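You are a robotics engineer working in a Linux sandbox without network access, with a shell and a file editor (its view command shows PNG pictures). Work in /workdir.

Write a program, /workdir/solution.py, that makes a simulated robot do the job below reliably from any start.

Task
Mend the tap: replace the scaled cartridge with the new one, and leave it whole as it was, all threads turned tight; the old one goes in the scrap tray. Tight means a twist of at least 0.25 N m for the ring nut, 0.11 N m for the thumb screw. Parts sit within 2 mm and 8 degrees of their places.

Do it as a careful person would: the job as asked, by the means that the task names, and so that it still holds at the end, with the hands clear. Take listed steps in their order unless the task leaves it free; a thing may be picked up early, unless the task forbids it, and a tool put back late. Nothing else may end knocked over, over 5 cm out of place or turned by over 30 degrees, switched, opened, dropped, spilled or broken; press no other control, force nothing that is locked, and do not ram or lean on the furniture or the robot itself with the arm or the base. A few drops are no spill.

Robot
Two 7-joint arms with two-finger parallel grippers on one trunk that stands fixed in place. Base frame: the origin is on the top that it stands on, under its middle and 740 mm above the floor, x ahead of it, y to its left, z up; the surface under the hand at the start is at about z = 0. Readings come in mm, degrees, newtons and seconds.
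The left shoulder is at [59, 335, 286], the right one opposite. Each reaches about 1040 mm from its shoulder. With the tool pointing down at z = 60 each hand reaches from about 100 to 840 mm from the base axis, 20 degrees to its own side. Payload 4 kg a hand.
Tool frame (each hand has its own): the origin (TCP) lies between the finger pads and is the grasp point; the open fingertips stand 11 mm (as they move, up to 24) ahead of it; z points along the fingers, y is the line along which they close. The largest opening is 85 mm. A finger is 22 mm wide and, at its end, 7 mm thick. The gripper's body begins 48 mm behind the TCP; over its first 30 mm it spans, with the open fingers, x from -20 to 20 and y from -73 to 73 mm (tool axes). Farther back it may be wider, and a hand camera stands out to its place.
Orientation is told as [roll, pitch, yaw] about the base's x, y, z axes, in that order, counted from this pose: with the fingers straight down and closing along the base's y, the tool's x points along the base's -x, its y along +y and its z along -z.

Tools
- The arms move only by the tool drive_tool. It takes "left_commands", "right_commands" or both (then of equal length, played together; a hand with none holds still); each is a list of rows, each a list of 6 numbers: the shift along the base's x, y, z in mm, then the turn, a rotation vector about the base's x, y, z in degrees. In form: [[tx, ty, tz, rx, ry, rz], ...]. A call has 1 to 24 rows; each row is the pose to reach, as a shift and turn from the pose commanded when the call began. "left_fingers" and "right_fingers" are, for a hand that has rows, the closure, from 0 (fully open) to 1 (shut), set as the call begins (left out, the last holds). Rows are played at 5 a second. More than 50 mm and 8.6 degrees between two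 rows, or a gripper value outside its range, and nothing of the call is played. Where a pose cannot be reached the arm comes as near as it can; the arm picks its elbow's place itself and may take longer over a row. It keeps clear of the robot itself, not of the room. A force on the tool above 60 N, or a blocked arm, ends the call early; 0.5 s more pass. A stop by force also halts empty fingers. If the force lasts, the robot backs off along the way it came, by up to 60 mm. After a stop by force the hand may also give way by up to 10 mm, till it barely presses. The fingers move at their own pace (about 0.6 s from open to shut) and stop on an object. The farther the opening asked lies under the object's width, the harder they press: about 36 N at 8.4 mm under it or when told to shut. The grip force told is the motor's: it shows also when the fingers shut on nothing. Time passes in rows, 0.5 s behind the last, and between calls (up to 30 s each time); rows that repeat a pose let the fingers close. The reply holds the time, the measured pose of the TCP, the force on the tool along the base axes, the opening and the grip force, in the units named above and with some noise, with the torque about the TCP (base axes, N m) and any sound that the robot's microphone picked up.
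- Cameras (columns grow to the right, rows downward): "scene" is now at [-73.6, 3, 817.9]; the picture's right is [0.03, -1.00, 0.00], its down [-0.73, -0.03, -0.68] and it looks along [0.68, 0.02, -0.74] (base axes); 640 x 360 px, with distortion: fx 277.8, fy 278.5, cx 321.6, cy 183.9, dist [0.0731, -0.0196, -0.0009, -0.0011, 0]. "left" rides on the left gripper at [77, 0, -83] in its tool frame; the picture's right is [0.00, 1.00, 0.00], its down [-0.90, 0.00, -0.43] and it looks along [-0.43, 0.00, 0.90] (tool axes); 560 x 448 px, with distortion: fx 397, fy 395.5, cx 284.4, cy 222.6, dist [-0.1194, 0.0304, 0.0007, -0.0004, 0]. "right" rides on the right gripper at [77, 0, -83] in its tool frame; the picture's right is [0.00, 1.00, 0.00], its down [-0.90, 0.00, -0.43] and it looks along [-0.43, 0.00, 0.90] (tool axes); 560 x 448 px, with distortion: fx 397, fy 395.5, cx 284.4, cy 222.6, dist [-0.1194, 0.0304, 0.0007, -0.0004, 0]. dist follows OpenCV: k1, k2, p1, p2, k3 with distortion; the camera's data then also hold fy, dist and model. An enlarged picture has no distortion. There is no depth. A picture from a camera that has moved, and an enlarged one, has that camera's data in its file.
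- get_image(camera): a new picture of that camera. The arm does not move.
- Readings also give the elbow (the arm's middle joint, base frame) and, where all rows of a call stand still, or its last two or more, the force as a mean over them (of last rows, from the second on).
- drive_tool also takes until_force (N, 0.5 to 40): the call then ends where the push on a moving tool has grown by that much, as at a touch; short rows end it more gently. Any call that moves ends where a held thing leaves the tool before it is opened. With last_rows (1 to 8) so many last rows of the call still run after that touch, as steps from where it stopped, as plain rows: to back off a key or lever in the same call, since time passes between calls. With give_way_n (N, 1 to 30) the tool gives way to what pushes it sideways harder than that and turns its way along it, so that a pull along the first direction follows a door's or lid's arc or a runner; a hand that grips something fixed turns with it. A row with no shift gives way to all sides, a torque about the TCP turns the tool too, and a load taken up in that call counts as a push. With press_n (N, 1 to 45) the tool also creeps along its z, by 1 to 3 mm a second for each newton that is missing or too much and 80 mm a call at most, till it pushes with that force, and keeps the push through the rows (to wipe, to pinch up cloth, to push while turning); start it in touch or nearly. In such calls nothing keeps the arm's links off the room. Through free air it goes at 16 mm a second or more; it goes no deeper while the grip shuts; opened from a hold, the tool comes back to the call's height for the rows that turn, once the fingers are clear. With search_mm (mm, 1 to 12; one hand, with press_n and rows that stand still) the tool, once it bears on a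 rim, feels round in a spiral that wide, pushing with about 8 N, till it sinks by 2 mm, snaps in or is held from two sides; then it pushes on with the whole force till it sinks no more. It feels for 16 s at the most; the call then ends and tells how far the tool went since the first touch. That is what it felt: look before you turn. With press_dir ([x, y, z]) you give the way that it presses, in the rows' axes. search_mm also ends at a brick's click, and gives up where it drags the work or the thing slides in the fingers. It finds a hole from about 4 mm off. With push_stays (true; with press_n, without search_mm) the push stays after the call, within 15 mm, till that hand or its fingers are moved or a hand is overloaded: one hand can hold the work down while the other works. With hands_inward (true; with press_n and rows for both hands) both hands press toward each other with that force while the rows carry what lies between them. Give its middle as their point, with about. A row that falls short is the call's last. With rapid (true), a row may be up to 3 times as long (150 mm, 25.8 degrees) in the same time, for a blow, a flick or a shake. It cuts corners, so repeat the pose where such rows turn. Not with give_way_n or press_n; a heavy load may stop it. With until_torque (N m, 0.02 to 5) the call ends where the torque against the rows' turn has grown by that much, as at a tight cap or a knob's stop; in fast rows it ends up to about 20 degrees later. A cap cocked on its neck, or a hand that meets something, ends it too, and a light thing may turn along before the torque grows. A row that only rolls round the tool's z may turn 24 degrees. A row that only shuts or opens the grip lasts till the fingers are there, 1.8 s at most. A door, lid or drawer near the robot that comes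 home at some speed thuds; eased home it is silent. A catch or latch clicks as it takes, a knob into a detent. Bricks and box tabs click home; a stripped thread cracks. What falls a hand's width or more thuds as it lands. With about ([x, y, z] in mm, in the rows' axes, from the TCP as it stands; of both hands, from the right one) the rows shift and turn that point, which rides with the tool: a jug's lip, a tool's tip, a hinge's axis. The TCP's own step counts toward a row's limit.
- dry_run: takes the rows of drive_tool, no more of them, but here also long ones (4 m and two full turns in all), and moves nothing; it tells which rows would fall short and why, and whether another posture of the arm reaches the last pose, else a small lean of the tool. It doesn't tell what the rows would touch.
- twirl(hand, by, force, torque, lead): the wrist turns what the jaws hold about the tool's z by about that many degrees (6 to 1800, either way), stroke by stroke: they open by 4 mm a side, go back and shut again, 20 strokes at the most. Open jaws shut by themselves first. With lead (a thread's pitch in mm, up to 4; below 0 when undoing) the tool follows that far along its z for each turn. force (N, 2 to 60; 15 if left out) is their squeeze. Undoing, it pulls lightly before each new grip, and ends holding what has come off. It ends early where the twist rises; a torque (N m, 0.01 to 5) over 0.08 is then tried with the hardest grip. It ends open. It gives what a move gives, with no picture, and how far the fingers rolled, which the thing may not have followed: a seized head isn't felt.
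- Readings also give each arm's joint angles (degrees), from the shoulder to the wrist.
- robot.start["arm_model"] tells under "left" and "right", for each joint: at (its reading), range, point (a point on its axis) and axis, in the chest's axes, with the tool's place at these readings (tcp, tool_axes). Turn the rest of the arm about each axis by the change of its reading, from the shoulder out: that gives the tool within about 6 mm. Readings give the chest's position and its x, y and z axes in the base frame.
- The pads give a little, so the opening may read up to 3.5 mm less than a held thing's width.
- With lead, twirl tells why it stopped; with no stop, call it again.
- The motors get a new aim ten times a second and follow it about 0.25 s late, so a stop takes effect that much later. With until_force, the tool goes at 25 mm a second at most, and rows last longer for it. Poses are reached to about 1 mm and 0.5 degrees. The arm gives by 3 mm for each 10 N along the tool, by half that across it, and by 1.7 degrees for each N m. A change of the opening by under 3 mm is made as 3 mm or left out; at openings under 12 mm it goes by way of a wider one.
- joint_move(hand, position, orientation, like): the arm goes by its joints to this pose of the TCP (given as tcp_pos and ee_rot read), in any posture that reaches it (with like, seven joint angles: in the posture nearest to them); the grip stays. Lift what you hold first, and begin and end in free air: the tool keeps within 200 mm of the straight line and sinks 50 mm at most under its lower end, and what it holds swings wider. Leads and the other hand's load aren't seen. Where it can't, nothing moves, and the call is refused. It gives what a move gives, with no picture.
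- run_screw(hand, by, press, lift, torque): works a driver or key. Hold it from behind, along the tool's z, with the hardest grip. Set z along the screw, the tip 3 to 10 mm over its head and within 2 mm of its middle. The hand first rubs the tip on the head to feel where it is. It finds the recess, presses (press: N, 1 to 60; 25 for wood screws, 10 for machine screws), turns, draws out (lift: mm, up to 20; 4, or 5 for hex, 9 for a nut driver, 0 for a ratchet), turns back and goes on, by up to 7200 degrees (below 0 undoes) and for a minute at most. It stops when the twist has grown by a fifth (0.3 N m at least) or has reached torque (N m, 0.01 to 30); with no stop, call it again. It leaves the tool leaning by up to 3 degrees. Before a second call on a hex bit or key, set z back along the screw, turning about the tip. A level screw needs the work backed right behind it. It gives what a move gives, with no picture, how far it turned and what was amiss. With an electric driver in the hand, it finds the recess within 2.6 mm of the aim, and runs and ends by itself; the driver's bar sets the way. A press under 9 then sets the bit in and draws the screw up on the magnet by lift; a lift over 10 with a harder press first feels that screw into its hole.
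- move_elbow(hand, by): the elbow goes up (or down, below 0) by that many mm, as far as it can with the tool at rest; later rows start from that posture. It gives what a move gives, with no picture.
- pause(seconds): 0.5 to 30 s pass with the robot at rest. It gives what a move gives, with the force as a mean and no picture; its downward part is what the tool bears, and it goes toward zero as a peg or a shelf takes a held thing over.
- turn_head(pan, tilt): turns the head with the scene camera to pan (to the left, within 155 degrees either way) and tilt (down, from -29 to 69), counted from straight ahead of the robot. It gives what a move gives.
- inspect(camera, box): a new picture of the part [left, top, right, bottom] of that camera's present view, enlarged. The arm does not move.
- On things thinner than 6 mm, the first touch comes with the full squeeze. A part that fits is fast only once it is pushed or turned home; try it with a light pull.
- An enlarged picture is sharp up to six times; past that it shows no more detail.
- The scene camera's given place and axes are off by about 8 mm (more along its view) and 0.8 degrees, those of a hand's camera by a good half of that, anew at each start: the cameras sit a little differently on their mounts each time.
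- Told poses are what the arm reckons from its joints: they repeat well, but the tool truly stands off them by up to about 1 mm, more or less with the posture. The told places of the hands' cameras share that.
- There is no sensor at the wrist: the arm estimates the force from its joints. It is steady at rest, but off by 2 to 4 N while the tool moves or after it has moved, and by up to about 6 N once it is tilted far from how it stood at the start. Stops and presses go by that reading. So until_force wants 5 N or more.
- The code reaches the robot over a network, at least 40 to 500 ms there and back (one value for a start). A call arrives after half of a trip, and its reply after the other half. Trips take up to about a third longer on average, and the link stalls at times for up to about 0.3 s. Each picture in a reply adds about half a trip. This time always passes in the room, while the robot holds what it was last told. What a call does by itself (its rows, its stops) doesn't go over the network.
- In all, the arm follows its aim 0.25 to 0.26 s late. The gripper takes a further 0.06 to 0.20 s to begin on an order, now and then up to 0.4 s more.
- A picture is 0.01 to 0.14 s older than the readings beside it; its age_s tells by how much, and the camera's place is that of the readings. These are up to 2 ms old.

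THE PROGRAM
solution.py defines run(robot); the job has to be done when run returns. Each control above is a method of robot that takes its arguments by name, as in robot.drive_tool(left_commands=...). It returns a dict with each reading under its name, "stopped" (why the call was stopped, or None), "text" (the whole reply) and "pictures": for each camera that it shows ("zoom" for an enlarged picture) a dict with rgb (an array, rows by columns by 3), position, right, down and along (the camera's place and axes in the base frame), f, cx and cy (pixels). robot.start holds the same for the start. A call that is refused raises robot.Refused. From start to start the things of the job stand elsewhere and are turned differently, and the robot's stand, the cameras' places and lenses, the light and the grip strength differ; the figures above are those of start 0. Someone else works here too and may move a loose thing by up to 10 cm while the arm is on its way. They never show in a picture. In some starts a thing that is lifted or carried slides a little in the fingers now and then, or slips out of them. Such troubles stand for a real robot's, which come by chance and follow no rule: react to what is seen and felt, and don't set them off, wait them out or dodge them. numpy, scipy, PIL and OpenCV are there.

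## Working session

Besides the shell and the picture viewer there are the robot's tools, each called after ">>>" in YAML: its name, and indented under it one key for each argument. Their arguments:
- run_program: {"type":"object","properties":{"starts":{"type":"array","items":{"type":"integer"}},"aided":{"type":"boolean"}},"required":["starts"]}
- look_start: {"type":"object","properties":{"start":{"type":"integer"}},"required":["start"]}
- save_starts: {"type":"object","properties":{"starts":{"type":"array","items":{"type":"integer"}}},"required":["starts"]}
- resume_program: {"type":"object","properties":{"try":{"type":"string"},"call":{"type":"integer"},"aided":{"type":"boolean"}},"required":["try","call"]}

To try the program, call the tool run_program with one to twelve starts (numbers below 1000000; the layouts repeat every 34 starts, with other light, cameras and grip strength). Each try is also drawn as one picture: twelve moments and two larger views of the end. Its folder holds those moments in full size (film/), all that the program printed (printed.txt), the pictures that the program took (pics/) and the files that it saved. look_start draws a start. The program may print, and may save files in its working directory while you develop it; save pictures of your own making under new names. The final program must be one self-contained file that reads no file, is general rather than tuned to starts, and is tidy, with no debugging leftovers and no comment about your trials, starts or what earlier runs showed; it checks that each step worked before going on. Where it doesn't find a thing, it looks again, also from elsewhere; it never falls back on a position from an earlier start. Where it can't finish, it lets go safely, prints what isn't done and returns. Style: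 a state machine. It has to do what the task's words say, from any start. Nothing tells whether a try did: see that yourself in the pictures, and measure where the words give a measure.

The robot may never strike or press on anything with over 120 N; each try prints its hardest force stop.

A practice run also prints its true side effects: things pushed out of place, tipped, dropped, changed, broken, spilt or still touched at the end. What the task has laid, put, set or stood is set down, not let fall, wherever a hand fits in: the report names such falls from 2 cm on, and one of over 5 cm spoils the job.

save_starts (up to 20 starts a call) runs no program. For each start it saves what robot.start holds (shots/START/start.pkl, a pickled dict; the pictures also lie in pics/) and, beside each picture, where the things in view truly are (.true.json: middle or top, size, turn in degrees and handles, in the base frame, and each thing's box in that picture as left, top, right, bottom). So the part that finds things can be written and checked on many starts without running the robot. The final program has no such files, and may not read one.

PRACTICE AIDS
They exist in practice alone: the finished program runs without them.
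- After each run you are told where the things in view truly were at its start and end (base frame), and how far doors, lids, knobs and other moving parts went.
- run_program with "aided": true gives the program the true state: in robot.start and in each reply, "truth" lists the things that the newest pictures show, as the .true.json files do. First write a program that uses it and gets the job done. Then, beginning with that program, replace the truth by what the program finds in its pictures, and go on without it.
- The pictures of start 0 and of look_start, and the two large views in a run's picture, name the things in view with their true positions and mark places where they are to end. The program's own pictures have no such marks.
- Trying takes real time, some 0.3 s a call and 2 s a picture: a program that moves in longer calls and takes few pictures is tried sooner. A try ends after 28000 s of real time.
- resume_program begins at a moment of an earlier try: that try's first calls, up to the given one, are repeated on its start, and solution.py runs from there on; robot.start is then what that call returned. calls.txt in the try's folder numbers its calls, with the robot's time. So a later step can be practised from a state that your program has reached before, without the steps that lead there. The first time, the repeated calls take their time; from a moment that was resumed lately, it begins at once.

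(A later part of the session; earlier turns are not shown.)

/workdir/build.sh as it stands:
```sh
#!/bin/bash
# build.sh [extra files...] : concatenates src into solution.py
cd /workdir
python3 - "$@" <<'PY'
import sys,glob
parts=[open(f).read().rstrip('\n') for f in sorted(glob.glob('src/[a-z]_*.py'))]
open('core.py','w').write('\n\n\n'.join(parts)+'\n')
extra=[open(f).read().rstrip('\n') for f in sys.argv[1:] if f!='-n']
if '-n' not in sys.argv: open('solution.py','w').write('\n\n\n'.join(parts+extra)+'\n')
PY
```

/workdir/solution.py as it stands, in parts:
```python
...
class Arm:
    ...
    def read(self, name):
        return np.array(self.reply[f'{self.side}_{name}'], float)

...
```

```bash
cd /workdir && cat dbg.py; echo ------; cat res.py | head -50; echo ------; cat exp.py; echo -----; cat mkres.py; echo ----; cat lg.sh; echo; cat tr.py; cat ed.py
```

```text
# ---- development logging
import pickle as _pk, time as _tm
import builtins as _bi
def print(*a,**k):
    with open('log.txt','a') as f: _bi.print(*a,**k,file=f)
    if str(a[0]).startswith(('Stopped','The ')): _bi.print(*a)
class _D: detours=[]; calls=0; n=0; state=''; job=None; truth={}
def _r(v,k=1): return np.round(np.array(v,float),k).tolist()
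def _p(p): return f'{_r(p.origin)} y{p.yaw:.1f} t{p.tilt:.1f}' if p else None
_NAMES={'handle':'mixer handle'}
def _tr(name):
    t=_D.truth.get(_NAMES.get(name,name))
    if not t: return None
    c=np.array(t['centre'],float)
    if name in('handle','mixer handle') and t['tilt']<90: c=c-33.5*unit(t['yaw']-90)
    return f"{_r(c)} y{t['yaw']} t{t['tilt']}"
class _Spy:
    def __init__(s,robot): s._r=robot
    def __getattr__(s,k):
        a=getattr(s._r,k)
        if k in('start','Refused') or not callable(a): return a
        def f(**kw):
            o=a(**kw); j=_D.job; arm=j.arm; _D.calls+=1
            if 'truth' in o: _D.truth={t['name']:t for t in o['truth']}
            if o.get('pictures'):
                _D.truth={t['name']:t for t in o.get('truth',[])}; _D.n+=1
                if arm and DUMP:
                    pic=list(o['pictures'].values())[0]; pp=lambda p:p and (p.origin,p.axes)
                    _pk.dump(dict(pic=pic,cam=kw.get('camera'),kind=k,truth=_D.truth,hand=pp(arm.pose),width=arm.opening,mount=arm.mount.copy(),gains=arm.gains,tap=pp(j.bench.tap),state=_D.state,held=pp(j.held),part=j.part and j.part.name,parts={p.name:pp(q) for p,q in j.bench.parts.items() if p}),open(f'd{_D.n:03d}.pkl','wb'))
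            t=o.get('text',''); st=o.get('stopped') or ''
            if arm and k!='move_elbow' and f'{arm.side}_tcp_pos' in o and (st or 'heard' in t or 'out of reach' in t or 'press_n' in kw or VERBOSE):
                g=lambda n:o[f'{arm.side}_{n}']
                print(f"      [{o['clock']:.0f}] {k[:5]} {kw.get('press_n','')} p{g('tcp_pos')} r{g('ee_rot')} F{g('wrist_force')} w{g('grip_width')}",st.replace('the force on the tool ','')[:60],('heard'+t.split('heard')[1][:14]) if 'heard' in t else '','OUT OF REACH' if 'out of reach' in t else '')
            if WATCH and 'truth' in o: print('          ',*(f"{n}:{_tr(n)}" for n in WATCH))
            return o
        return f
def _wrap(cls,name,after):
    old=getattr(cls,name)
    def new(s,*a,**k):
        o=old(s,*a,**k); after(s,o,*a,**k); return o
    setattr(cls,name,new)
_adv=Job.advance
def _advance(s,state):
    _D.state=label(state); a=s.arm
    if a and DUMP: open(f'st{_D.calls:03d}.pkl','wb').write(_freeze(s,state))
    print(f"== {_D.state} c{_D.calls}", f"t{a.reply['clock']:.0f} j{_r(a.read('joint angles'),0)}" if a else '')
    step=s.step; o=_adv(s,state)
    if s.step!=step+1: _D.detours.append(f'{_D.state}>{o[0]}')
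    return o
Job.advance=_advance
_last={}
_ref=refine
def refine(*a,**k):
    o=_ref(*a,**k); _last.setdefault('s',[]).append(round(float(o[1]),2)); return o
_pm=pin_marks
def pin_marks(*a):
    o=_pm(*a); print('    marks',round(float(o),2)); return o
_lo=locate
def locate(view,part,guess,half,screens):
    o=_lo(view,part,guess,half,screens)
    if half>60: print('    locate',part.name,_p(o[0]),round(o[1],2))
    return o
def _sh(): return _last.pop('s',None)
_wrap(Handling,'sight',lambda s,o,part,*a,**k:print('    sight',_p(o),_sh(),'true',_tr(part.name)))
_wrap(Handling,'identify',lambda s,o,part,spot,half:print('    identify',_r(spot,0),_p(o),_sh(),'true',_tr(part.name)))
_wrap(Bench,'strays',lambda s,o,*a:print('    strays',[_r(x,0) for x in o]))
_wrap(Handling,'measure',lambda s,o:print('    held',_r(s.held.origin,2),_r(Rotation.from_matrix(s.held.axes).as_euler('zyx',degrees=True)),'=>',_p(s.arm.pose@s.held),_sh(),'true',_tr(s.part.name)))
_wrap(Handling,'close_on',lambda s,o,*a:print('    close',o,s.arm.opening,s.arm.read('grasp_force'),_r(attitude(s.arm.pose)),o and (_r(s.held.origin,2),_r(Rotation.from_matrix(s.held.axes).as_euler('zyx',degrees=True)))))
_wrap(Handling,'feel',lambda s,o,*a:print('    feel',a[0].name,a[1:],round(o,2)))
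_wrap(Job,'calibrate',lambda s,o:print('    cal',_p(s.bench.tap),_r(s.arm.mount,2),_sh(),'gains',_r(s.arm.gains,2),'tray',_p(s.bench.tray),'new',_p(s.bench.parts.get(NEW))))
_wrap(Job,'find_stem',lambda s,o:print('    stem',_p(s.stem),_sh(),'true',_tr('new cartridge')))
_wrap(Bench,'find_tray',lambda s,o,*a:print('    tray',o,_p(s.tray),'true',_D.truth.get('scrap',{}).get('top')))
_wrap(Bench,'still_bare',lambda s,o,*a:o or print('    NOT BARE',_r(a[1])))
_wrap(Bench,'in_tray',lambda s,o,*a:print('    in tray',o,_tr('scaled cartridge')))
_wrap(Arm,'untangle',lambda s,o:print('    UNTANGLE',_r(s.read('joint angles'),0)))
_wrap(Arm,'roll',lambda s,o,*a,**k:_D.state=='tighten the thumb screw' and _D.truth.get('mixer handle') and print('     h',_D.truth['mixer handle']['yaw'],_D.truth['mixer handle']['tilt'],end=''))
import io as _io, zlib as _zl, base64 as _b64
def _named(): return {k:v for k,v in globals().items() if isinstance(v,(Part,Thread,Shape)) or k in('Pose','View','Arm','Bench')}
def _freeze(job,state):
    ids={id(v):k for k,v in _named().items()}; ids[id(job.robot)]='robot'
    class K(_pk.Pickler):
        def persistent_id(s,o): return ids.get(id(o))
        def reducer_override(s,o):
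            if type(o) in(Pose,View,Arm,Bench):
                d=dict(o.__dict__)
                if type(o) is View: d.update(slopes={},rgb=None,picture={k:v for k,v in o.picture.items() if k!='rgb'})
                if type(o) is Arm: d['reply']=None
                if type(o) is Bench: d['cells']=d['clearing']=None
                return (object.__new__,(type(o),),d)
            return NotImplemented
    f=_io.BytesIO(); K(f).dump((dict(job.__dict__),state,_D.calls,_D.n)); return _zl.compress(f.getvalue())
def _thaw(job,data):
    names=dict(_named(),robot=job.robot)
    class K(_pk.Unpickler):
        def persistent_load(s,k): return names[k]
    d,state,_D.calls,_D.n=K(_io.BytesIO(_zl.decompress(data))).load(); job.__dict__.update(d)
    b=job.bench; b.cells=Bench(None).cells; b.remap(b.bare); job.arm.reply=job.robot.start
    return state
VERBOSE=False; WATCH=(); DUMP=True; RESUME=None; EXPERIMENT=None
def run(robot):
    _D.job=j=Job(_Spy(robot))
    if RESUME:
        first=[_thaw(j,_b64.b64decode(RESUME))]; adv=Job.advance
        if f'{j.arm.side}_tcp_pos' not in j.arm.reply: j.arm.reply=j.robot.pause(seconds=.5)
        Job.advance=lambda s,state:adv(s,first.pop() if first else state)
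    EXPERIMENT(j) if EXPERIMENT else j.run()
    _bi.print('detours:',_D.detours)
    if 'truth' in robot.start:
        j.robot.pause(seconds=1); j.arm.look(); t=dict(_D.truth); j.bench.look(); _D.truth={**t,**_D.truth}
        print('END',{k:_tr(k) for k,v in _D.truth.items() if 'centre' in v and 'yaw' in v and 'tilt' in v and 'leaf' not in k})
------
RESUME=b'eJztnAmQXMV5x+dpdyWIZBcxRkguY6MI5EWUZEGCRLhmJHGoWGtByAgXwRKzuyPNLnuxO2tJDrIxRrIFEyDwMMi4jDhCTCU+YqcAOzKjUIVNsHAwEAzFEZnIhpjTFnEqHFZm5s3xju5+3f2+r783q/eza3ffm+6vv/9v3vQc2uXK9ptPmpqq0rnF7ix2jI30jBTsvLWq2NGTG+7N28VDeib6Bwv9w+N2cdqGXCFbKIzZN3lOTx3pGcj1Fipnp61bN5zbuG6dvc2+wC52LKuWWLW1fFCunreqdYdGJoYLdnHm8MTQ6OaF63pHxnILhybKtbJjY9nNdnHGurFc78jweGFswinaUR1ZLj7c5wy5ye5KbbWXWz32V8qVO7usrqlb7fyHix19hc2jucqUKetPtrd/1bm1rWidZnd3d597oEz1S1eqYPdsX74oxSGz89EzOo//z9Jvx09bsfPxp0of/Pk1nXcsfL5kl6cV2wrZUTs/vdh+/sh4rpGtLGGsf0P/sJ0/PD+z0l1+Vr23tvLB0duXz7rt2PPsGaWrMqf9fuZlL5x4esZZa69TtT27KTfOmtzVtq06fcXOHz7/RPG900vvvLHnpwcOvJmuN1s7Lt1Vu50XyuGtdGW5ifKChYrJ/PT8vMbdMz+k93+/NrN77sg/Pb1gf9rde/4EUdt3HTHrn5/c+2ap/UsPPfD0efc12qsdp+u38xq2vG1PG8xl1w/mCtKdn/3izmX3lK1f+ome7X81L++xLu78kZUnfnLVglMbwi/7xtfmXPmZ49LH/ssZ729Kvd4Q/oeP3X/OghnPpVffumRj5Xu98/wvFyzanHq93nnHaHasMF69Vtq6z7rIXiWbYHHXNztnr70ic/2uhy++f88F/gR/Ua49dcXS7jM/dZZ8zf0zl3x734YrM9csXfNv/7rv0t3yVj5+3DN333jdtaWHL15y7DLXZVg7Ln2sdrvsZXjmeSsV+v7FbRf3b517debqod88+W6pT6Hv1C7xw6d+u2Tfbd0Xflq+7YXHvLx/3ymfz7xx565tvzp2LVnbE8WO3tzg4LjdXWzvyY7lghvOyi2V/5cXP6o4pecE9x56BWsPXXbokinipRMSEhISEhISEhISEhISEhISEhISEhISEhISEhISEhISEhISEhISEhISEhISEhISEhISEhISEhISEhISEhISEhISJgtW8EzwVII6Fiz1gtSxWgNg+WF3zUGHMLRR+Qed/ZDQiXw8QlMn8rEIj23W/UFkXyZ14h4FqdyG3R8k9iVjJ/Lhkc9t2P3kl68S3KR4Xg+TCMXg5rzze5gkaCQ3I13YwqRAL7kJ5yEttD7ayfGVh7bQ4ugld85hGxd1MAnQjO6cQ9Ud0kHrox3dOYnnWqKFVidqcEzZsj20JhDB0VTLt9CKwCRHMq3SQusBlRzFs1oLrQZccgTLqi20GIDJ4SUrt9BSQCaH1qrRQgsR3Q9EOXFltRZaB0hHkeqJ6yp00DIYkQRQllkZyYkp4DVFqig2qjC0FYD3FLGi4u8iYnkxArSoiPXCfCoNjj3QpqLWk9GpNjrGAKuKWk5Wp9rouAKsKmo5JZut7D66qGB68ILiBIA2zBLdE0MWdL1JSHRFPFnQ9SYd0QXxXYEXnGRE9yNwBV5wUhHdjtAVeMHJRHQ5YlfwFScPAG7EqhBKThYg1IhVYdScJMCoEYnCqDk5gDEjMoVRc1IAJcYE1K6gofapCLUuQKhVakCtDAxqkVpQS4PA8F8rgELtDgJqh/pQm4uG4T+RAofaXySsyv9aGWqBEbBaXn5L62919VYr26c2BwG1Q22oxYFALVEXam8wUFvUhFobDNQW9aC2BgW1RxUa7VJLg4NWqBKm/+sfBqBWqga1LWiofapA7QoBaqXSUItCgVqqJJVOqVUhQK1VCsv0f/LJFNRiZZiEr3ZqUJuVwOmRWhQOxGplodaEBLVWOagtoUEtVgZqR5hQuw2FWhAq1HLDoPaDDbVfIdRy0KEWLILaDT7UhgVQq8GH2rAAajUGoFbMh9q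MAagV86E2YwBqxXyozRiAWjEfajMGoFbMh9qMAagV86E2YwBqxXyozRiAWjEfajMGoFbMh9oMPtSGBVCrwYfasABqNfhQGxZArQYfasMCqNXgQ21YALUafKgNC6BWgw+1YQHUavChNiyAWg0+1IYFUKvBh9qwAGo1+FAbFkCtBh9qwwKo1eBDbVgAtRp8qA0LoFaDD7VhAdRq8KE2LIBaDT7UhgVQq8GH2rAAajX4UBsWQK0GH2rDAqjV4ENtWAC1GnyoDQugVoMPtWEBBPFNLMlfPU5QpDewpnD92EAR3sCawvVjA0V4A2sK148NFOENrClaPj5QpDewpmD1GEER38CagtVjBEV8A2sKVo8RFPENrClYPUZQxDewpmj5+ECR3sCaouXjA0F6A0uKlo8RBOkNLClaPkYQpDewpGj5GEGQ3sCSouVjhKn4TQkmVvSvHlNMqzAPtWE+1GYMQK2YD7UZA1ArFkCtBh9qwwKo1RiAWjEfajMGoFbMh1yLoWViiYHsIU6MLRQ/8KOHOYEqFrJMHIGJroV+B67mQ6OY1alGFHtRCW0g5ferkQXJGwgYUqUJWR8kC4IzMFCkRsDdEUgYBGdgmJIqSyKfEHD5cbZvyKk0iXxCEvmEJPIJSeQTksgnxN0QUBgEa0AYMaoAvHwEaUCYMSpP6mCST/3ZjvAMTJjKeXhvEGBpZeNfMtgAgvzKVgZsDQpYuzykG8CRH1ewdEun15ymUEvbDTooslXia05TqaUtBxsM10rpNaep1NKWgw2Ga6X0mtNUSunbQQZBtVp6zWkKpfTlYIPhWim/b1wUa+qLE4OlWzq9b2QUazrLk4IlXDq8d2g0azrrU4JlXDq8Z2REazrrU4JlXDq8Z2REazrrU4JlXDq9e1xUaxrLk4IlXDq9a1hkaxrLk4IlXDp9c1RkazrLk4LkWyG89kS5SppejIAkXCW+MwjCm87qlGBal4xv8f60ASSMlhUsfO2gapeLrz1RqpR6EURiJ197olQp5RomQVMunV97olQpPSsIsDpBUy6bX3uiZC3lIkgclPJjY7+J+w/6sAlrRXeibCnlMshYJuVr29fJBfFOGRdXP3jK5dNrTpOupF4HCX8nWL6V0mtOky2kXgeHQCdowqXTa06Tr6VeBovYyW+MAbDG/IQoRvL94BmXjN8cBGFNdXVa8IxLxtecplJOzwwSVvUya/yMT0gzOtNUyunUQcW0fK4B8TSdYECFEDEsn2/AMw7CGXP9eIJn3BOeb8A7EMQZY/14guncHd6k/Mi/gmIKZO2N9HLyJaRJyQytEg9wrbvyQ8kXPHezq2ppMQO299D8vpGy0+RzRamCjAn3VnOtsAbgNgyYKriYcO+SH1ThG8mYFi1ZtCK4xEw+a1q0aBGLoGJAvUe+8+fgcv+SJuxbOlzzQMcPKvjmLa980Tn2tIjpmj9GrwcMnvHoAMVL+R4C8YHUbghQ+TjPNvTQ6hUDFdD5lorftk8tWARMvtp390FcoBbsB/yDgZj59kBmmQO8/BjbJ7PMAe0DSeByIBA55oIkP4bmUwePfLhSgFBJ5oDx7yDxFF+ByjIHb0dAEWHKIECmmY23JaCIMGUQoPPMxNsStRxs6Dwz8bZELQcby/8kR0zq4JKfipl8z8HkJmbuET5fiC++TTZmUNsxAbVjLtRiDECtmA9sTNBqUFAr5gOcErIcENSGBQDHhCwHA7VgEbBBQatFxf9+Mn5QG8Kjlo9WrxhqRXhQm5WAWhEa1GJloHaEBrVYGYI9U5iCh9qrFNSScKC2KoevZxpVCDQDEsoNw9cyjSlcqBXz8fVJowcXasV8fG0S+cGF2jEXf5dEflAxZND3s8rUwPyWQ+cP8OHUpzTsB9qEVmIMRhz3LTj4l1FbFCg2RJnITfACIYn3r+Y9Vp2tl7nxB3G0r5WsZies2/Ddm5dvOZmDaxtH9AdhJuQHbKrbV/XXKMCsZhDL9TVwGxr+JVRXZfSpkrkpn3TvF62M491riiFTab5nhkJsSQVkoFj3aWJZU5kvKBOSjf1zXMCx7tUkMikx3T9FJZz7QNkNPrKfa2rcT40lWNL05Svbr/8ysKYhXGRN0svXe9GoO88Mkh405bNlGpRfX05nHgiMlZtv+4QCtN1b/uKexeULuOak9LePeMl36eGpqI+rD9eRz3GpJZ8fRlWB2XuC++wV3M39b4e19nuGfM7yEvJdz5sp70/hueOw04e81Es1/kTFO6A+Vce9UL76pe+5M6SVxk2+xbiUOe41N3uXOo5JnX9O8TyJSMfmjzR3v/jls1JatY9faz/HQD5LD/8W9mAZJbh42mXHc+vyvp/RdA8hn22/+aNEcJ2boHAZbZ5qJGuebo4Q+Isi39+Wvn13EQ0frqDKs3XwpmCnC74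jtbSfahuVuRZViohy6bgIvnzCxJ8iJF4E377CgmUUqvgnug8UJLi+s1Jj4c8gTqf/2jKgTehQvgyUBG9EI7Ai+MLhXP4i+UplQPYJyyvfkH2LvVRTTszlc64OVlDxzWY/Xwj/jYm6JN5N0eTz3atVb7hix/F+CCWpBls+KzRjiMW8j6K7d8uPVj7EldV4YdXIHJocWz47tW8M9x1jZPU+fVHKh8l0jWyOh3+RqgI7NWec9utwaX9R6odf+q6Bokvf9ZZSwkwU5H5Jjv1CAk573Uqk+mJbbuH1xajly+H6AMd1DhjGqtFr+D87seS2+0DaOODqB846TxxAiZRLfu2QcSP7IcCtCE6zN8mPqfgC9NRDyGe3LJGHOVdQExjfxsJds9EOP76eeojXUuEpOXEszmYkUzMS/k90gifd45yM7Ou7WaNV5Ncn8eSb+3ynuhj/FuEV7/tMBMI9inzG64XaQYr1DCtT0wSNziy2Fu9IDZgrRiwRrBmsXjuon2KEJroHfJ8zWfzL3z8OQBxEDVE0z6TmsxW7BZXSinCLB67o+k9AH0Y2K7HWRpefYrhm96BSGgqr/vSaYsrnTFHzZUa+1CsZvnyyvb++eqMJq3bNBF8cpNQvfN67GXX3ype+xMl4uPfLd74HBoI934IUCclV+x6IEAxFRTOY+6OFFOPNcAT3nDWR5TMuIZZ8parQBORbFv8jRD1pvBcZiPIb4y3vDhp4OKsUxSHwoQOofCiUErleN3ui+e2rFEXEkzCG7kPt+97hho9qnAqXg054RjrvIY2lfFulxb+KGHXisPlUEGYkNW9ZvJ3bsvyvDhqDLdZ1LnN/0BDjC9+9c/va4qQITmQmDAyJAf7OKXx74Tcq6J8/L6wAGYzMZkWzEDQrjMC6zT8yiixgWKENWuYhaJd7jjlN/HknMYzQhj0zSXFeF1q+N7LBc8F4jYmWJRpqHlboOJDivSKwvJ+QNM/x47nnxUg+J3QMSAnls3Jw87mGcIaRQKY2HFHP7CC8fM2DFO8ONUx8LnEegtaDN3MmCOvQYVn6vxVlBlHrwdut+lNvYCSCvKiQOZWm3iindddx/XTwpZDURw7mIbQqSaNRZuv8QJ5zzGFQDrWhEapCo1F/49w3Wu5p3tu8w6AcakPmVBpu46ngti+eFxgJq1IHwy7V4badCuz7zhFvln8orEc9KISqwO06FdhkrOZZ7hT/SRiJ2tA4labeZKDrVF1zY1jtu8XZ8sM/7DQPmVZJeG3Xek81L3XLEsnnhI+qLxqUYmXg9+3baOrDBXNiBplTaQSt+y598fAYQqlVkrD2A/tOy0BpVRJ/r/7+W2mjaUIoVAV/t74QjS8tBaFPJQLd0moDgUymMv52icVBQOZSmUC7xOYgoHKpjr9ZanMAEJmEgFodAHH/J0QB1OpAoJaoC7U3EKglakMtLjLUAiNBLS8y1AKjQO0uMtQCI0EtLyrU/qJBbS8i1PqiQW0vGtT2okLtLxLU8qJDbVAR128/UpuDgNSlMq7fU58MUKqMALU2GKgt6kLtDQRqibpQewOBWqIu1N5goLaoCbU2IKg1KtP85brWJ0X/C5dqWLH/OzgFWu9XpqiNQUPtUw1qW4C02r6TyCeF2hggqVazTy0MEmqXylALg4TapTLUwkChlqkKtS9YqG0qQq0LFmqbalDbAoZapxrUtoCh1qkEtSxoqH0qQS0LGiRNN3dMd36wC3ZP8ZDewVx2rH94g9090VNsy44N2fnpxbal5e+rttoX2FvszryVt1YV28f7+3J2sWOsf0O+UPmeGx3cbHdXzm8Yts89UKZ4yHh+ZGKwLzdm5w/Pz+xKbbXzs75SLtLZZXW1lQ+O3r58lrN2d+brO8rcUdhdPdx7eabaTVu2v7J+fl5j7fn8Svf88n9OPv2QazPLZ5y84zPDx+5+/7XjX7rvqr5qpfwJjHldbduqM1ectP/ZMz/w65fT39q8ZO6rK55LX/fY3Be/sGZv+oqTPvrC4pueTp974fRLT/n9a6V39i+2Dr/n5+mz+x/as2P6S+k/XDX3lE8svTD90rzC0pOGfluqrFS2Ni0/MthXUbi9OG18ODs6muuzt+cPC3Yw1el8kf2lEz/yiw+WSkc+PPfBD98yJTN/dvujX/5xR+aWs0rTSn/7SOl7i59eWPq7Pem/v+jWS0/b/1S66qZjQ7Z/eFxg9oI3Dr377bvfTDuG30rfccl3Vs4ZfsOZ/Sfr+8fGC+s+15/bWLmD29dUfqhbLk4b7e8tTIzlqgeHjI6M9xf6R4YFa60dXjZ/8YOjmRk3vL/mi7t6dj++su267L4tzr1Yu0b4s7MnXrho/r2rG50uWP7RV19a/JGqz2J738hG0dKH/ff93217+bX0e/f+7omVPeeXbv+Hbz+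z7nPP1SRlB0fKdwR/dn30T3/0wN9MfevsUq2as7S13j4ns+nxalfFKb2bykeX/2R9hfLR5vLRZU/+eYXilPWVo00POCPb+/rHWXE7nDU7P1045pYDNzxYevj6EzYumHN7fe1a7FNK9Uemk2BopC83aBenjmX7+rPlHzqyG3Lrxu1z0jcVdg184f+emyi257PDfdIPk8f2lClOZKpL7O7ZXU3wg00SD5O5dxX+98YDb5ZmnuTcXVt/8/a7795+fmnNiv/41rIfrk7/sfKgP/Bm+tAjUtd8Y+P80iW/rt6evnGhc3fW5zsPk/yjYZvCW2n/d2dTGNvQ42w0n88xLE8pHxxVnNJ/sr39q865tvyc7u7u6pZU/dKVKpfZvvywRVOcurstt+/1I71lzey65d4Oqw59fJPj7wHHW3HqUH9f3yCvncq06mXzk8szVd1PXpapXduAV8rU8cGR0dx4+f6P/JAVXwe8hyvvkSh6jE1UNsz20exYoXKX5nODfdW7tpAbtbtmlE+Ud45yoPzVq87J/GnlGWLH18eLHeO9ueFc5YJ/onHBPy27U1X933TR7urDYEYm43zfLrlTzbr5qUPzf/Z8+uVi5+sfePA17x0QtlM9dOS81R13vVLa88UVpS1HPVP67NDDf/z+X+8tye1Ua7semXb6bS+kl53xyrP/+M6edOXrJUOvVmfn3z4nM7q6thdV96nC7Kqs2j61/r1Kysdq+9ToWmcPC7v63h5cs+U7930/PXyXtavjQ3bpxp9VGl9Z+mT1xAWy+9QNPSuf+N29700MTCk/zmR3Kd6rlfCr07tn8Ai/PXyXat901RErv9zcnY7MbJv+X0c5T7ADs8phuwdmVyKz9oSBo8u3lLeFK2t7UN61Bw0cw5tV3Umqd/Pq0Uz1Tlw7Wr1yB44XTqm+uJpdcC7299Y7U05kTtG58wf+slxqiz1wKrOizCNPfJc+dfKRh+383nPpgX075hz37GulH5x62bo5u65OP7hw6ZL773yldN3RNy/6bPszpSuvyf/q/K17Sx+/tfP6H099Mf3dO3dO+9HXfpb+0Iz2fUdseLX++qyyvQyVX9+W9/pcoTdv5y9etc3uur1rdsFe+P+MUUS7'
------
def EXPERIMENT(j):
    import os
    rng=np.random.default_rng(int.from_bytes(os.urandom(4),'little')); arm=j.arm
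    for part,z,spot in ((NUT,150,(430,-200)),(DOME,150,(560,-250)),(HANDLE,170,(430,-60))):
        for _ in range(3):
            if not j.fetch(part): break
        y=attitude(arm.aim)[0]
        j.travel(tool([*spot,z],-160,0))
        j.arm.go(tool([*spot,z],-160,rng.uniform(65,85)))
        j.part=j.held=None; arm.holding=False
        arm.grip(85); j.robot.pause(seconds=4)
    j.travel(tool([480,-150,400],-150)); _D.state='high'; arm.look(); T=dict(_D.truth); j.bench.look(); T.update(_D.truth)
    for n in ('ring nut','dome cover','mixer handle','thumb screw'):
        if n in T:
            c=np.array(T[n]['centre'],float); print(n,T[n]['centre'],T[n]['yaw'],T[n]['tilt'])
            if c[2]<0 or apart(c,arm.shoulder)>850: continue
            _D.state=n; vp=j.viewpoint(c); j.travel(vp); arm.look(); arm.zoom(c,62 if 'handle' in n else 45)
            y=attitude(vp)[0]+70; arm.go(tool(at(c-10*unit(y),120),y)); arm.zoom(c,62 if 'handle' in n else 35)
-----
import sys,base64
d=open(f'runs/{sys.argv[1]}/st{int(sys.argv[2]):03d}.pkl','rb').read()
open('res.py','w').write(f"RESUME={base64.b64encode(d)!r}\n")
----
#!/bin/bash
# lg.sh RUN [from] [to]
sed -e 's/stopped in row \([0-9]*\) ([a-z]* hand): /#\1 /' -e 's/changed by as much as was as[ked]*/touch/' -e 's/ drive / /' -e 's/, /,/g' -e 's/  */ /g' $(ls runs/$1/log.txt runs/$1/printed.txt 2>/dev/null | head -1) | awk -v a="${2:-}" -v b="${3:-}" 'BEGIN{on=(a=="")} {if(a!="" && $0 ~ a) on=1; if(on && b!="" && $0 ~ b) exit; if(on) print}' | cut -c1-190

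import sys,glob,pickle
run=sys.argv[1]; names=sys.argv[2].split(',')
last={}
for f in sorted(glob.glob(f'runs/{run}/d*.pkl')):
    d=pickle.load(open(f,'rb'))
    out=[]
    for n,t in d['truth'].items():
        if any(k in n for k in names) and 'centre' in t:
            v=(tuple(t['centre']),t.get('yaw'),t.get('tilt'))
            if last.get(n)!=v: out.append(f"{n}:{list(map(int,v[0]))} y{v[1]} t{v[2]}")
            last[n]=v
    if out: print(f[-8:-4],d['state'],'| hand',d['hand'][0].round().tolist(),'|',' ; '.join(out))
def sub(f,a,b):
    f='src/'+f; s=open(f).read(); assert s.count(a)==1,(f,a,s.count(a)); open(f,'w').write(s.replace(a,b))
```

```bash
cd /workdir && ls runs | tr '\n' ' '; ls runs/025_start4 | tr '\n' ' ' | head -c 1500; df -h . | tail -1
```

```text
002_start1 004_start30 005_start0 006_start0 007_start0 008_start0 009_start0 010_start0 011_start0 012_start0 013_start0 014_start0 015_start0 016_start2 017_start12 017_start2 017_start26 017_start3 018_start12 019_start26 020_start26 021_start3 022_start0 022_start2 022_start26 023_start0 023_start2 023_start26 024_start0 024_start2 024_start26 024_start5 025_start1 025_start15 025_start20 025_start21 025_start27 025_start29 025_start33 025_start4 025_start6 025_start7 025_start8 025_start9 026_start8 027_start8 028_start8 029_start4 030_start4 calls.txt d001.pkl d002.pkl d003.pkl d004.pkl d005.pkl d006.pkl d007.pkl d008.pkl d009.pkl d010.pkl d011.pkl d012.pkl d013.pkl d014.pkl d015.pkl d016.pkl d017.pkl d018.pkl d019.pkl d020.pkl d021.pkl d022.pkl d023.pkl d024.pkl d025.pkl d026.pkl d027.pkl d028.pkl d029.pkl d030.pkl d031.pkl d032.pkl d033.pkl d034.pkl d035.pkl d036.pkl d037.pkl d038.pkl d039.pkl d040.pkl d041.pkl d042.pkl d043.pkl d044.pkl d045.pkl d046.pkl d047.pkl d048.pkl d049.pkl d050.pkl d051.pkl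 d052.pkl film film.png log.txt pics printed.txt solution.py st001.pkl st028.pkl st058.pkl st066.pkl st076.pkl st084.pkl st094.pkl st120.pkl st128.pkl st138.pkl st147.pkl st159.pkl st172.pkl st181.pkl st187.pkl st195.pkl st210.pkl st218.pkl st256.pkl st270.pkl st278.pkl st288.pkl st301.pkl st308.pkl st352.pkl /dev/vda        252G  3.5G   78G   5% /
```

```bash
cd /workdir && ./build.sh dbg.py && python3 -c "import ast;ast.parse(open('solution.py').read())" && wc solution.py
```

```text
 1708  9741 82751 solution.py
```

>>> run_program:
  starts: [1,6,8,9,15,21,33]
  aided: true

```text
start 1: the program ran to its end; ended at 988 s after 402 calls; force stops 0; side effects: none; picture: runs/031_start1/film.png
truly, at the start (base frame, mm): new cartridge middle [422.0, 106.0, 36.0], turned -97.0 degrees; mixer handle middle [600.0, -3.0, 162.0], turned 0.0 degrees; dome cover middle [600.0, 30.0, 131.0], turned 0.0 degrees; thumb screw middle [600.0, 30.0, 169.0], turned 0.0 degrees; scrap top [890.0, 0.0, 4.0], turned 0.0 degrees; tap leaflet middle [573.0, 281.0, 133.0], turned 5.0 degrees; cartridge holder middle [385.0, 0.0, 9.0], turned 0.0 degrees
truly, at the end (base frame, mm): new cartridge middle [601.0, 30.0, 129.0], turned -180.0 degrees; mixer handle middle [521.0, -168.0, 13.0], turned -11.0 degrees; dome cover middle [600.0, 30.0, 131.0], turned -81.0 degrees; thumb screw middle [527.0, -136.0, 20.0], turned 66.0 degrees; scaled cartridge middle [890.0, 2.0, 40.0], turned -18.0 degrees; scrap top [890.0, 0.0, 4.0], turned 0.0 degrees; cartridge holder middle [385.0, 0.0, 9.0], turned 0.0 degrees; tap leaflet middle [573.0, 281.0, 133.0], turned 5.0 degrees
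Stopped: 8 attempts to fetch the handle failed. Not done: fetch the handle; put on the handle; tighten the thumb screw; check
detours: ['park the dome cover>recover', 'recover the dome cover>fetch', 'fetch the dome cover>stand_up', 'stand up the dome cover>stand_up', 'stand up the dome cover>park', 'fetch the handle>fetch', 'fetch the handle>fetch', 'fetch the handle>fetch', 'fetch the handle>fetch', 'fetch the handle>fetch', 'fetch the handle>fetch', 'fetch the handle>fetch', 'fetch the handle>fetch']

start 6: the program ran to its end; ended at 299 s after 126 calls; force stops 0; side effects: none; picture: runs/031_start6/film.png
truly, at the start (base frame, mm): new cartridge middle [422.0, 114.0, 36.0], turned 79.0 degrees; mixer handle middle [500.0, -3.0, 162.0], turned 0.0 degrees; dome cover middle [500.0, 30.0, 131.0], turned 0.0 degrees; thumb screw middle [500.0, 30.0, 169.0], turned 0.0 degrees; scrap top [790.0, 0.0, 4.0], turned 0.0 degrees; tap leaflet middle [574.0, 305.0, 133.0], turned 6.0 degrees; cartridge holder middle [285.0, 0.0, 9.0], turned 0.0 degrees
truly, at the end (base frame, mm): new cartridge middle [422.0, 114.0, 36.0], turned 79.0 degrees; mixer handle middle [426.0, -168.0, 13.0], turned 0.0 degrees; ring nut middle [500.0, 30.0, 128.0], turned 0.0 degrees; dome cover middle [575.0, -151.0, 25.0], turned -60.0 degrees; thumb screw middle [425.0, -134.0, 20.0], turned 73.0 degrees; scaled cartridge middle [500.0, 30.0, 129.0], turned 0.0 degrees; scrap top [790.0, 0.0, 4.0], turned 0.0 degrees; cartridge holder middle [285.0, 0.0, 9.0], turned 0.0 degrees; scrap tray middle [790.0, 0.0, 15.0], turned 0.0 degrees; tap leaflet middle [574.0, 305.0, 133.0], turned 6.0 degrees
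Stopped: the arm did not get through (out of reach). Not done: park the dome cover; unscrew the ring nut; take off the ring nut; park the ring nut; take off the scaled cartridge; scrap the scaled cartridge; fetch the new cartridge; put on the new cartridge; push home the new cartridge; fetch the ring nut; put on the ring nut; tighten the ring nut; fetch the dome cover; put on the dome cover; push home the dome cover; fetch the handle; put on the handle; tighten the thumb screw; check
detours: ['park the dome cover>recover', 'recover the dome cover>fetch', 'fetch the dome cover>stand_up']

start 8: the program ran to its end; ended at 958 s after 394 calls; force stops 0; side effects: none; picture: runs/031_start8/film.png
truly, at the start (base frame, mm): new cartridge middle [492.0, -90.0, 36.0], turned -67.0 degrees; mixer handle middle [600.0, -3.0, 162.0], turned 0.0 degrees; dome cover middle [600.0, 30.0, 131.0], turned 0.0 degrees; thumb screw middle [600.0, 30.0, 169.0], turned 0.0 degrees; scrap top [890.0, 0.0, 4.0], turned 0.0 degrees; cartridge holder middle [385.0, 0.0, 9.0], turned 0.0 degrees; tap leaflet middle [565.0, 298.0, 133.0], turned 12.0 degrees
truly, at the end (base frame, mm): new cartridge middle [601.0, 30.0, 128.0], turned 0.0 degrees; mixer handle middle [601.0, -3.0, 162.0], turned 2.0 degrees; dome cover middle [600.0, 30.0, 131.0], turned 13.0 degrees; thumb screw middle [600.0, 30.0, 169.0], turned 44.0 degrees; scaled cartridge middle [891.0, 11.0, 39.0], turned -15.0 degrees; scrap top [890.0, 0.0, 4.0], turned 0.0 degrees; tap leaflet middle [565.0, 298.0, 133.0], turned 12.0 degrees; cartridge holder middle [385.0, 0.0, 9.0], turned 0.0 degrees; scrap tray middle [890.0, 0.0, 15.0], turned 0.0 degrees
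The tap is mended.
detours: []

start 9: the program ran to its end; ended at 428 s after 149 calls; force stops 0; side effects: mt nut is still touched; picture: runs/031_start9/film.png
truly, at the start (base frame, mm): new cartridge middle [458.0, 87.0, 36.0], turned -100.0 degrees; mixer handle middle [600.0, -3.0, 162.0], turned 0.0 degrees; dome cover middle [600.0, 30.0, 131.0], turned 0.0 degrees; thumb screw middle [600.0, 30.0, 169.0], turned 0.0 degrees; scrap top [890.0, 0.0, 4.0], turned 0.0 degrees; cartridge holder middle [385.0, 0.0, 9.0], turned 0.0 degrees
truly, at the end (base frame, mm): new cartridge middle [458.0, 87.0, 36.0], turned -100.0 degrees; mixer handle middle [525.0, -169.0, 13.0], turned 1.0 degrees; ring nut middle [600.0, 27.0, 269.0], turned 173.0 degrees; dome cover middle [645.0, -166.0, 15.0], turned -2.0 degrees; thumb screw middle [525.0, -135.0, 20.0], turned 60.0 degrees; scaled cartridge middle [600.0, 30.0, 129.0], turned 0.0 degrees; scrap top [890.0, 0.0, 4.0], turned 0.0 degrees; cartridge holder middle [385.0, 0.0, 9.0], turned 0.0 degrees; tap leaflet middle [663.0, 351.0, 133.0], turned -1.0 degrees; scrap tray middle [890.0, 0.0, 15.0], turned 0.0 degrees
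Stopped: the ring nut does not come free. Not done: unscrew the ring nut; take off the ring nut; park the ring nut; take off the scaled cartridge; scrap the scaled cartridge; fetch the new cartridge; put on the new cartridge; push home the new cartridge; fetch the ring nut; put on the ring nut; tighten the ring nut; fetch the dome cover; put on the dome cover; push home the dome cover; fetch the handle; put on the handle; tighten the thumb screw; check
detours: []

start 15: the program ran to its end; ended at 895 s after 386 calls; force stops 0; side effects: none; picture: runs/031_start15/film.png
truly, at the start (base frame, mm): new cartridge middle [432.0, -105.0, 36.0], turned 4.0 degrees; mixer handle middle [347.0, -250.0, 162.0], turned -90.0 degrees; dome cover middle [380.0, -250.0, 131.0], turned -90.0 degrees; thumb screw middle [380.0, -250.0, 169.0], turned -90.0 degrees; scrap top [350.0, -540.0, 4.0], turned -90.0 degrees; scrap tray middle [350.0, -540.0, 15.0], turned -90.0 degrees; tap leaflet middle [658.0, -278.0, 133.0], turned -103.0 degrees; cartridge holder middle [350.0, -35.0, 9.0], turned -90.0 degrees
truly, at the end (base frame, mm): new cartridge middle [380.0, -250.0, 128.0], turned -90.0 degrees; mixer handle middle [347.0, -250.0, 162.0], turned -89.0 degrees; dome cover middle [380.0, -250.0, 131.0], turned -134.0 degrees; thumb screw middle [380.0, -250.0, 169.0], turned -167.0 degrees; scaled cartridge middle [351.0, -537.0, 40.0], turned -141.0 degrees; scrap top [350.0, -540.0, 4.0], turned -90.0 degrees; tap leaflet middle [658.0, -278.0, 133.0], turned -103.0 degrees; cartridge holder middle [350.0, -35.0, 9.0], turned -90.0 degrees; scrap tray middle [350.0, -540.0, 15.0], turned -90.0 degrees
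The tap is mended.
detours: ['fetch the ring nut>recover', 'recover the ring nut>fetch']

start 21: the program ran to its end; ended at 384 s after 154 calls; force stops 0; side effects: mt nut is still touched; picture: runs/031_start21/film.png
truly, at the start (base frame, mm): new cartridge middle [274.0, 129.0, 36.0], turned 67.0 degrees; mixer handle middle [500.0, -3.0, 162.0], turned 0.0 degrees; dome cover middle [500.0, 30.0, 131.0], turned 0.0 degrees; thumb screw middle [500.0, 30.0, 169.0], turned 0.0 degrees; scrap top [790.0, 0.0, 4.0], turned 0.0 degrees; tap leaflet middle [390.0, 310.0, 133.0], turned -6.0 degrees; cartridge holder middle [285.0, 0.0, 9.0], turned 0.0 degrees
truly, at the end (base frame, mm): new cartridge middle [274.0, 129.0, 36.0], turned 67.0 degrees; mixer handle middle [424.0, -168.0, 13.0], turned -1.0 degrees; ring nut middle [500.0, 30.0, 269.0], turned -172.0 degrees; dome cover middle [545.0, -165.0, 15.0], turned 0.0 degrees; thumb screw middle [425.0, -134.0, 20.0], turned 80.0 degrees; scaled cartridge middle [500.0, 30.0, 129.0], turned 0.0 degrees; scrap top [790.0, 0.0, 4.0], turned 0.0 degrees; cartridge holder middle [285.0, 0.0, 9.0], turned 0.0 degrees; tap leaflet middle [390.0, 310.0, 133.0], turned -6.0 degrees; scrap tray middle [790.0, 0.0, 15.0], turned 0.0 degrees
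Stopped: the ring nut does not come free. Not done: unscrew the ring nut; take off the ring nut; park the ring nut; take off the scaled cartridge; scrap the scaled cartridge; fetch the new cartridge; put on the new cartridge; push home the new cartridge; fetch the ring nut; put on the ring nut; tighten the ring nut; fetch the dome cover; put on the dome cover; push home the dome cover; fetch the handle; put on the handle; tighten the thumb screw; check
detours: []

start 33: the program ran to its end; ended at 805 s after 358 calls; force stops 0; side effects: none; picture: runs/031_start33/film.png
truly, at the start (base frame, mm): new cartridge middle [206.0, -81.0, 36.0], turned -75.0 degrees; mixer handle middle [347.0, -250.0, 162.0], turned -90.0 degrees; dome cover middle [380.0, -250.0, 131.0], turned -90.0 degrees; thumb screw middle [380.0, -250.0, 169.0], turned -90.0 degrees; scrap top [350.0, -540.0, 4.0], turned -90.0 degrees; scrap tray middle [350.0, -540.0, 15.0], turned -90.0 degrees; cartridge holder middle [350.0, -35.0, 9.0], turned -90.0 degrees
truly, at the end (base frame, mm): mixer handle middle [347.0, -249.0, 162.0], turned -91.0 degrees; dome cover middle [380.0, -250.0, 131.0], turned -126.0 degrees; thumb screw middle [380.0, -250.0, 169.0], turned -88.0 degrees; scaled cartridge middle [346.0, -533.0, 39.0], turned -140.0 degrees; scrap top [350.0, -540.0, 4.0], turned -90.0 degrees; tap leaflet middle [623.0, -199.0, 133.0], turned -90.0 degrees; cartridge holder middle [350.0, -35.0, 9.0], turned -90.0 degrees; scrap tray middle [350.0, -540.0, 15.0], turned -90.0 degrees
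The tap is mended.
detours: []
```

```bash
cd /workdir && ./lg.sh 031_start9 'unscrew the ring' | head -40; echo; ./lg.sh 031_start21 'unscrew the ring' | head -40
```

```text
== unscrew the ring nut c95 t253 j[5.0,41.0,-9.0,103.0,-9.0,13.0,28.0]
Stopped: the ring nut does not come free. Not done: unscrew the ring nut; take off the ring nut; park the ring nut; take off the scaled cartridge; scrap the scaled cartridge; fetch the new c
END {'new cartridge': '[458.0,87.0,36.0] y-100.0 t0','mixer handle': '[524.4,-135.5,13.0] y1.0 t0','ring nut': '[600.0,27.0,269.0] y173.0 t2','dome cover': '[645.0,-166.0,15.0] y-2.0 t0','th

== unscrew the ring nut c100 t231 j[16.0,37.0,0.0,104.0,-10.0,30.0,33.0]
 [308] p[500.2,29.5,143.6] r[0.1,-0.1,-72.0] F[-0.7,-0.6,-0.5] w43.5 #5 touch 
Stopped: the ring nut does not come free. Not done: unscrew the ring nut; take off the ring nut; park the ring nut; take off the scaled cartridge; scrap the scaled cartridge; fetch the new c
END {'new cartridge': '[274.0,129.0,36.0] y67.0 t0','mixer handle': '[424.6,-134.5,13.0] y-1.0 t0','ring nut': '[500.0,30.0,269.0] y-172.0 t0','dome cover': '[545.0,-165.0,15.0] y0.0 t0','th
```

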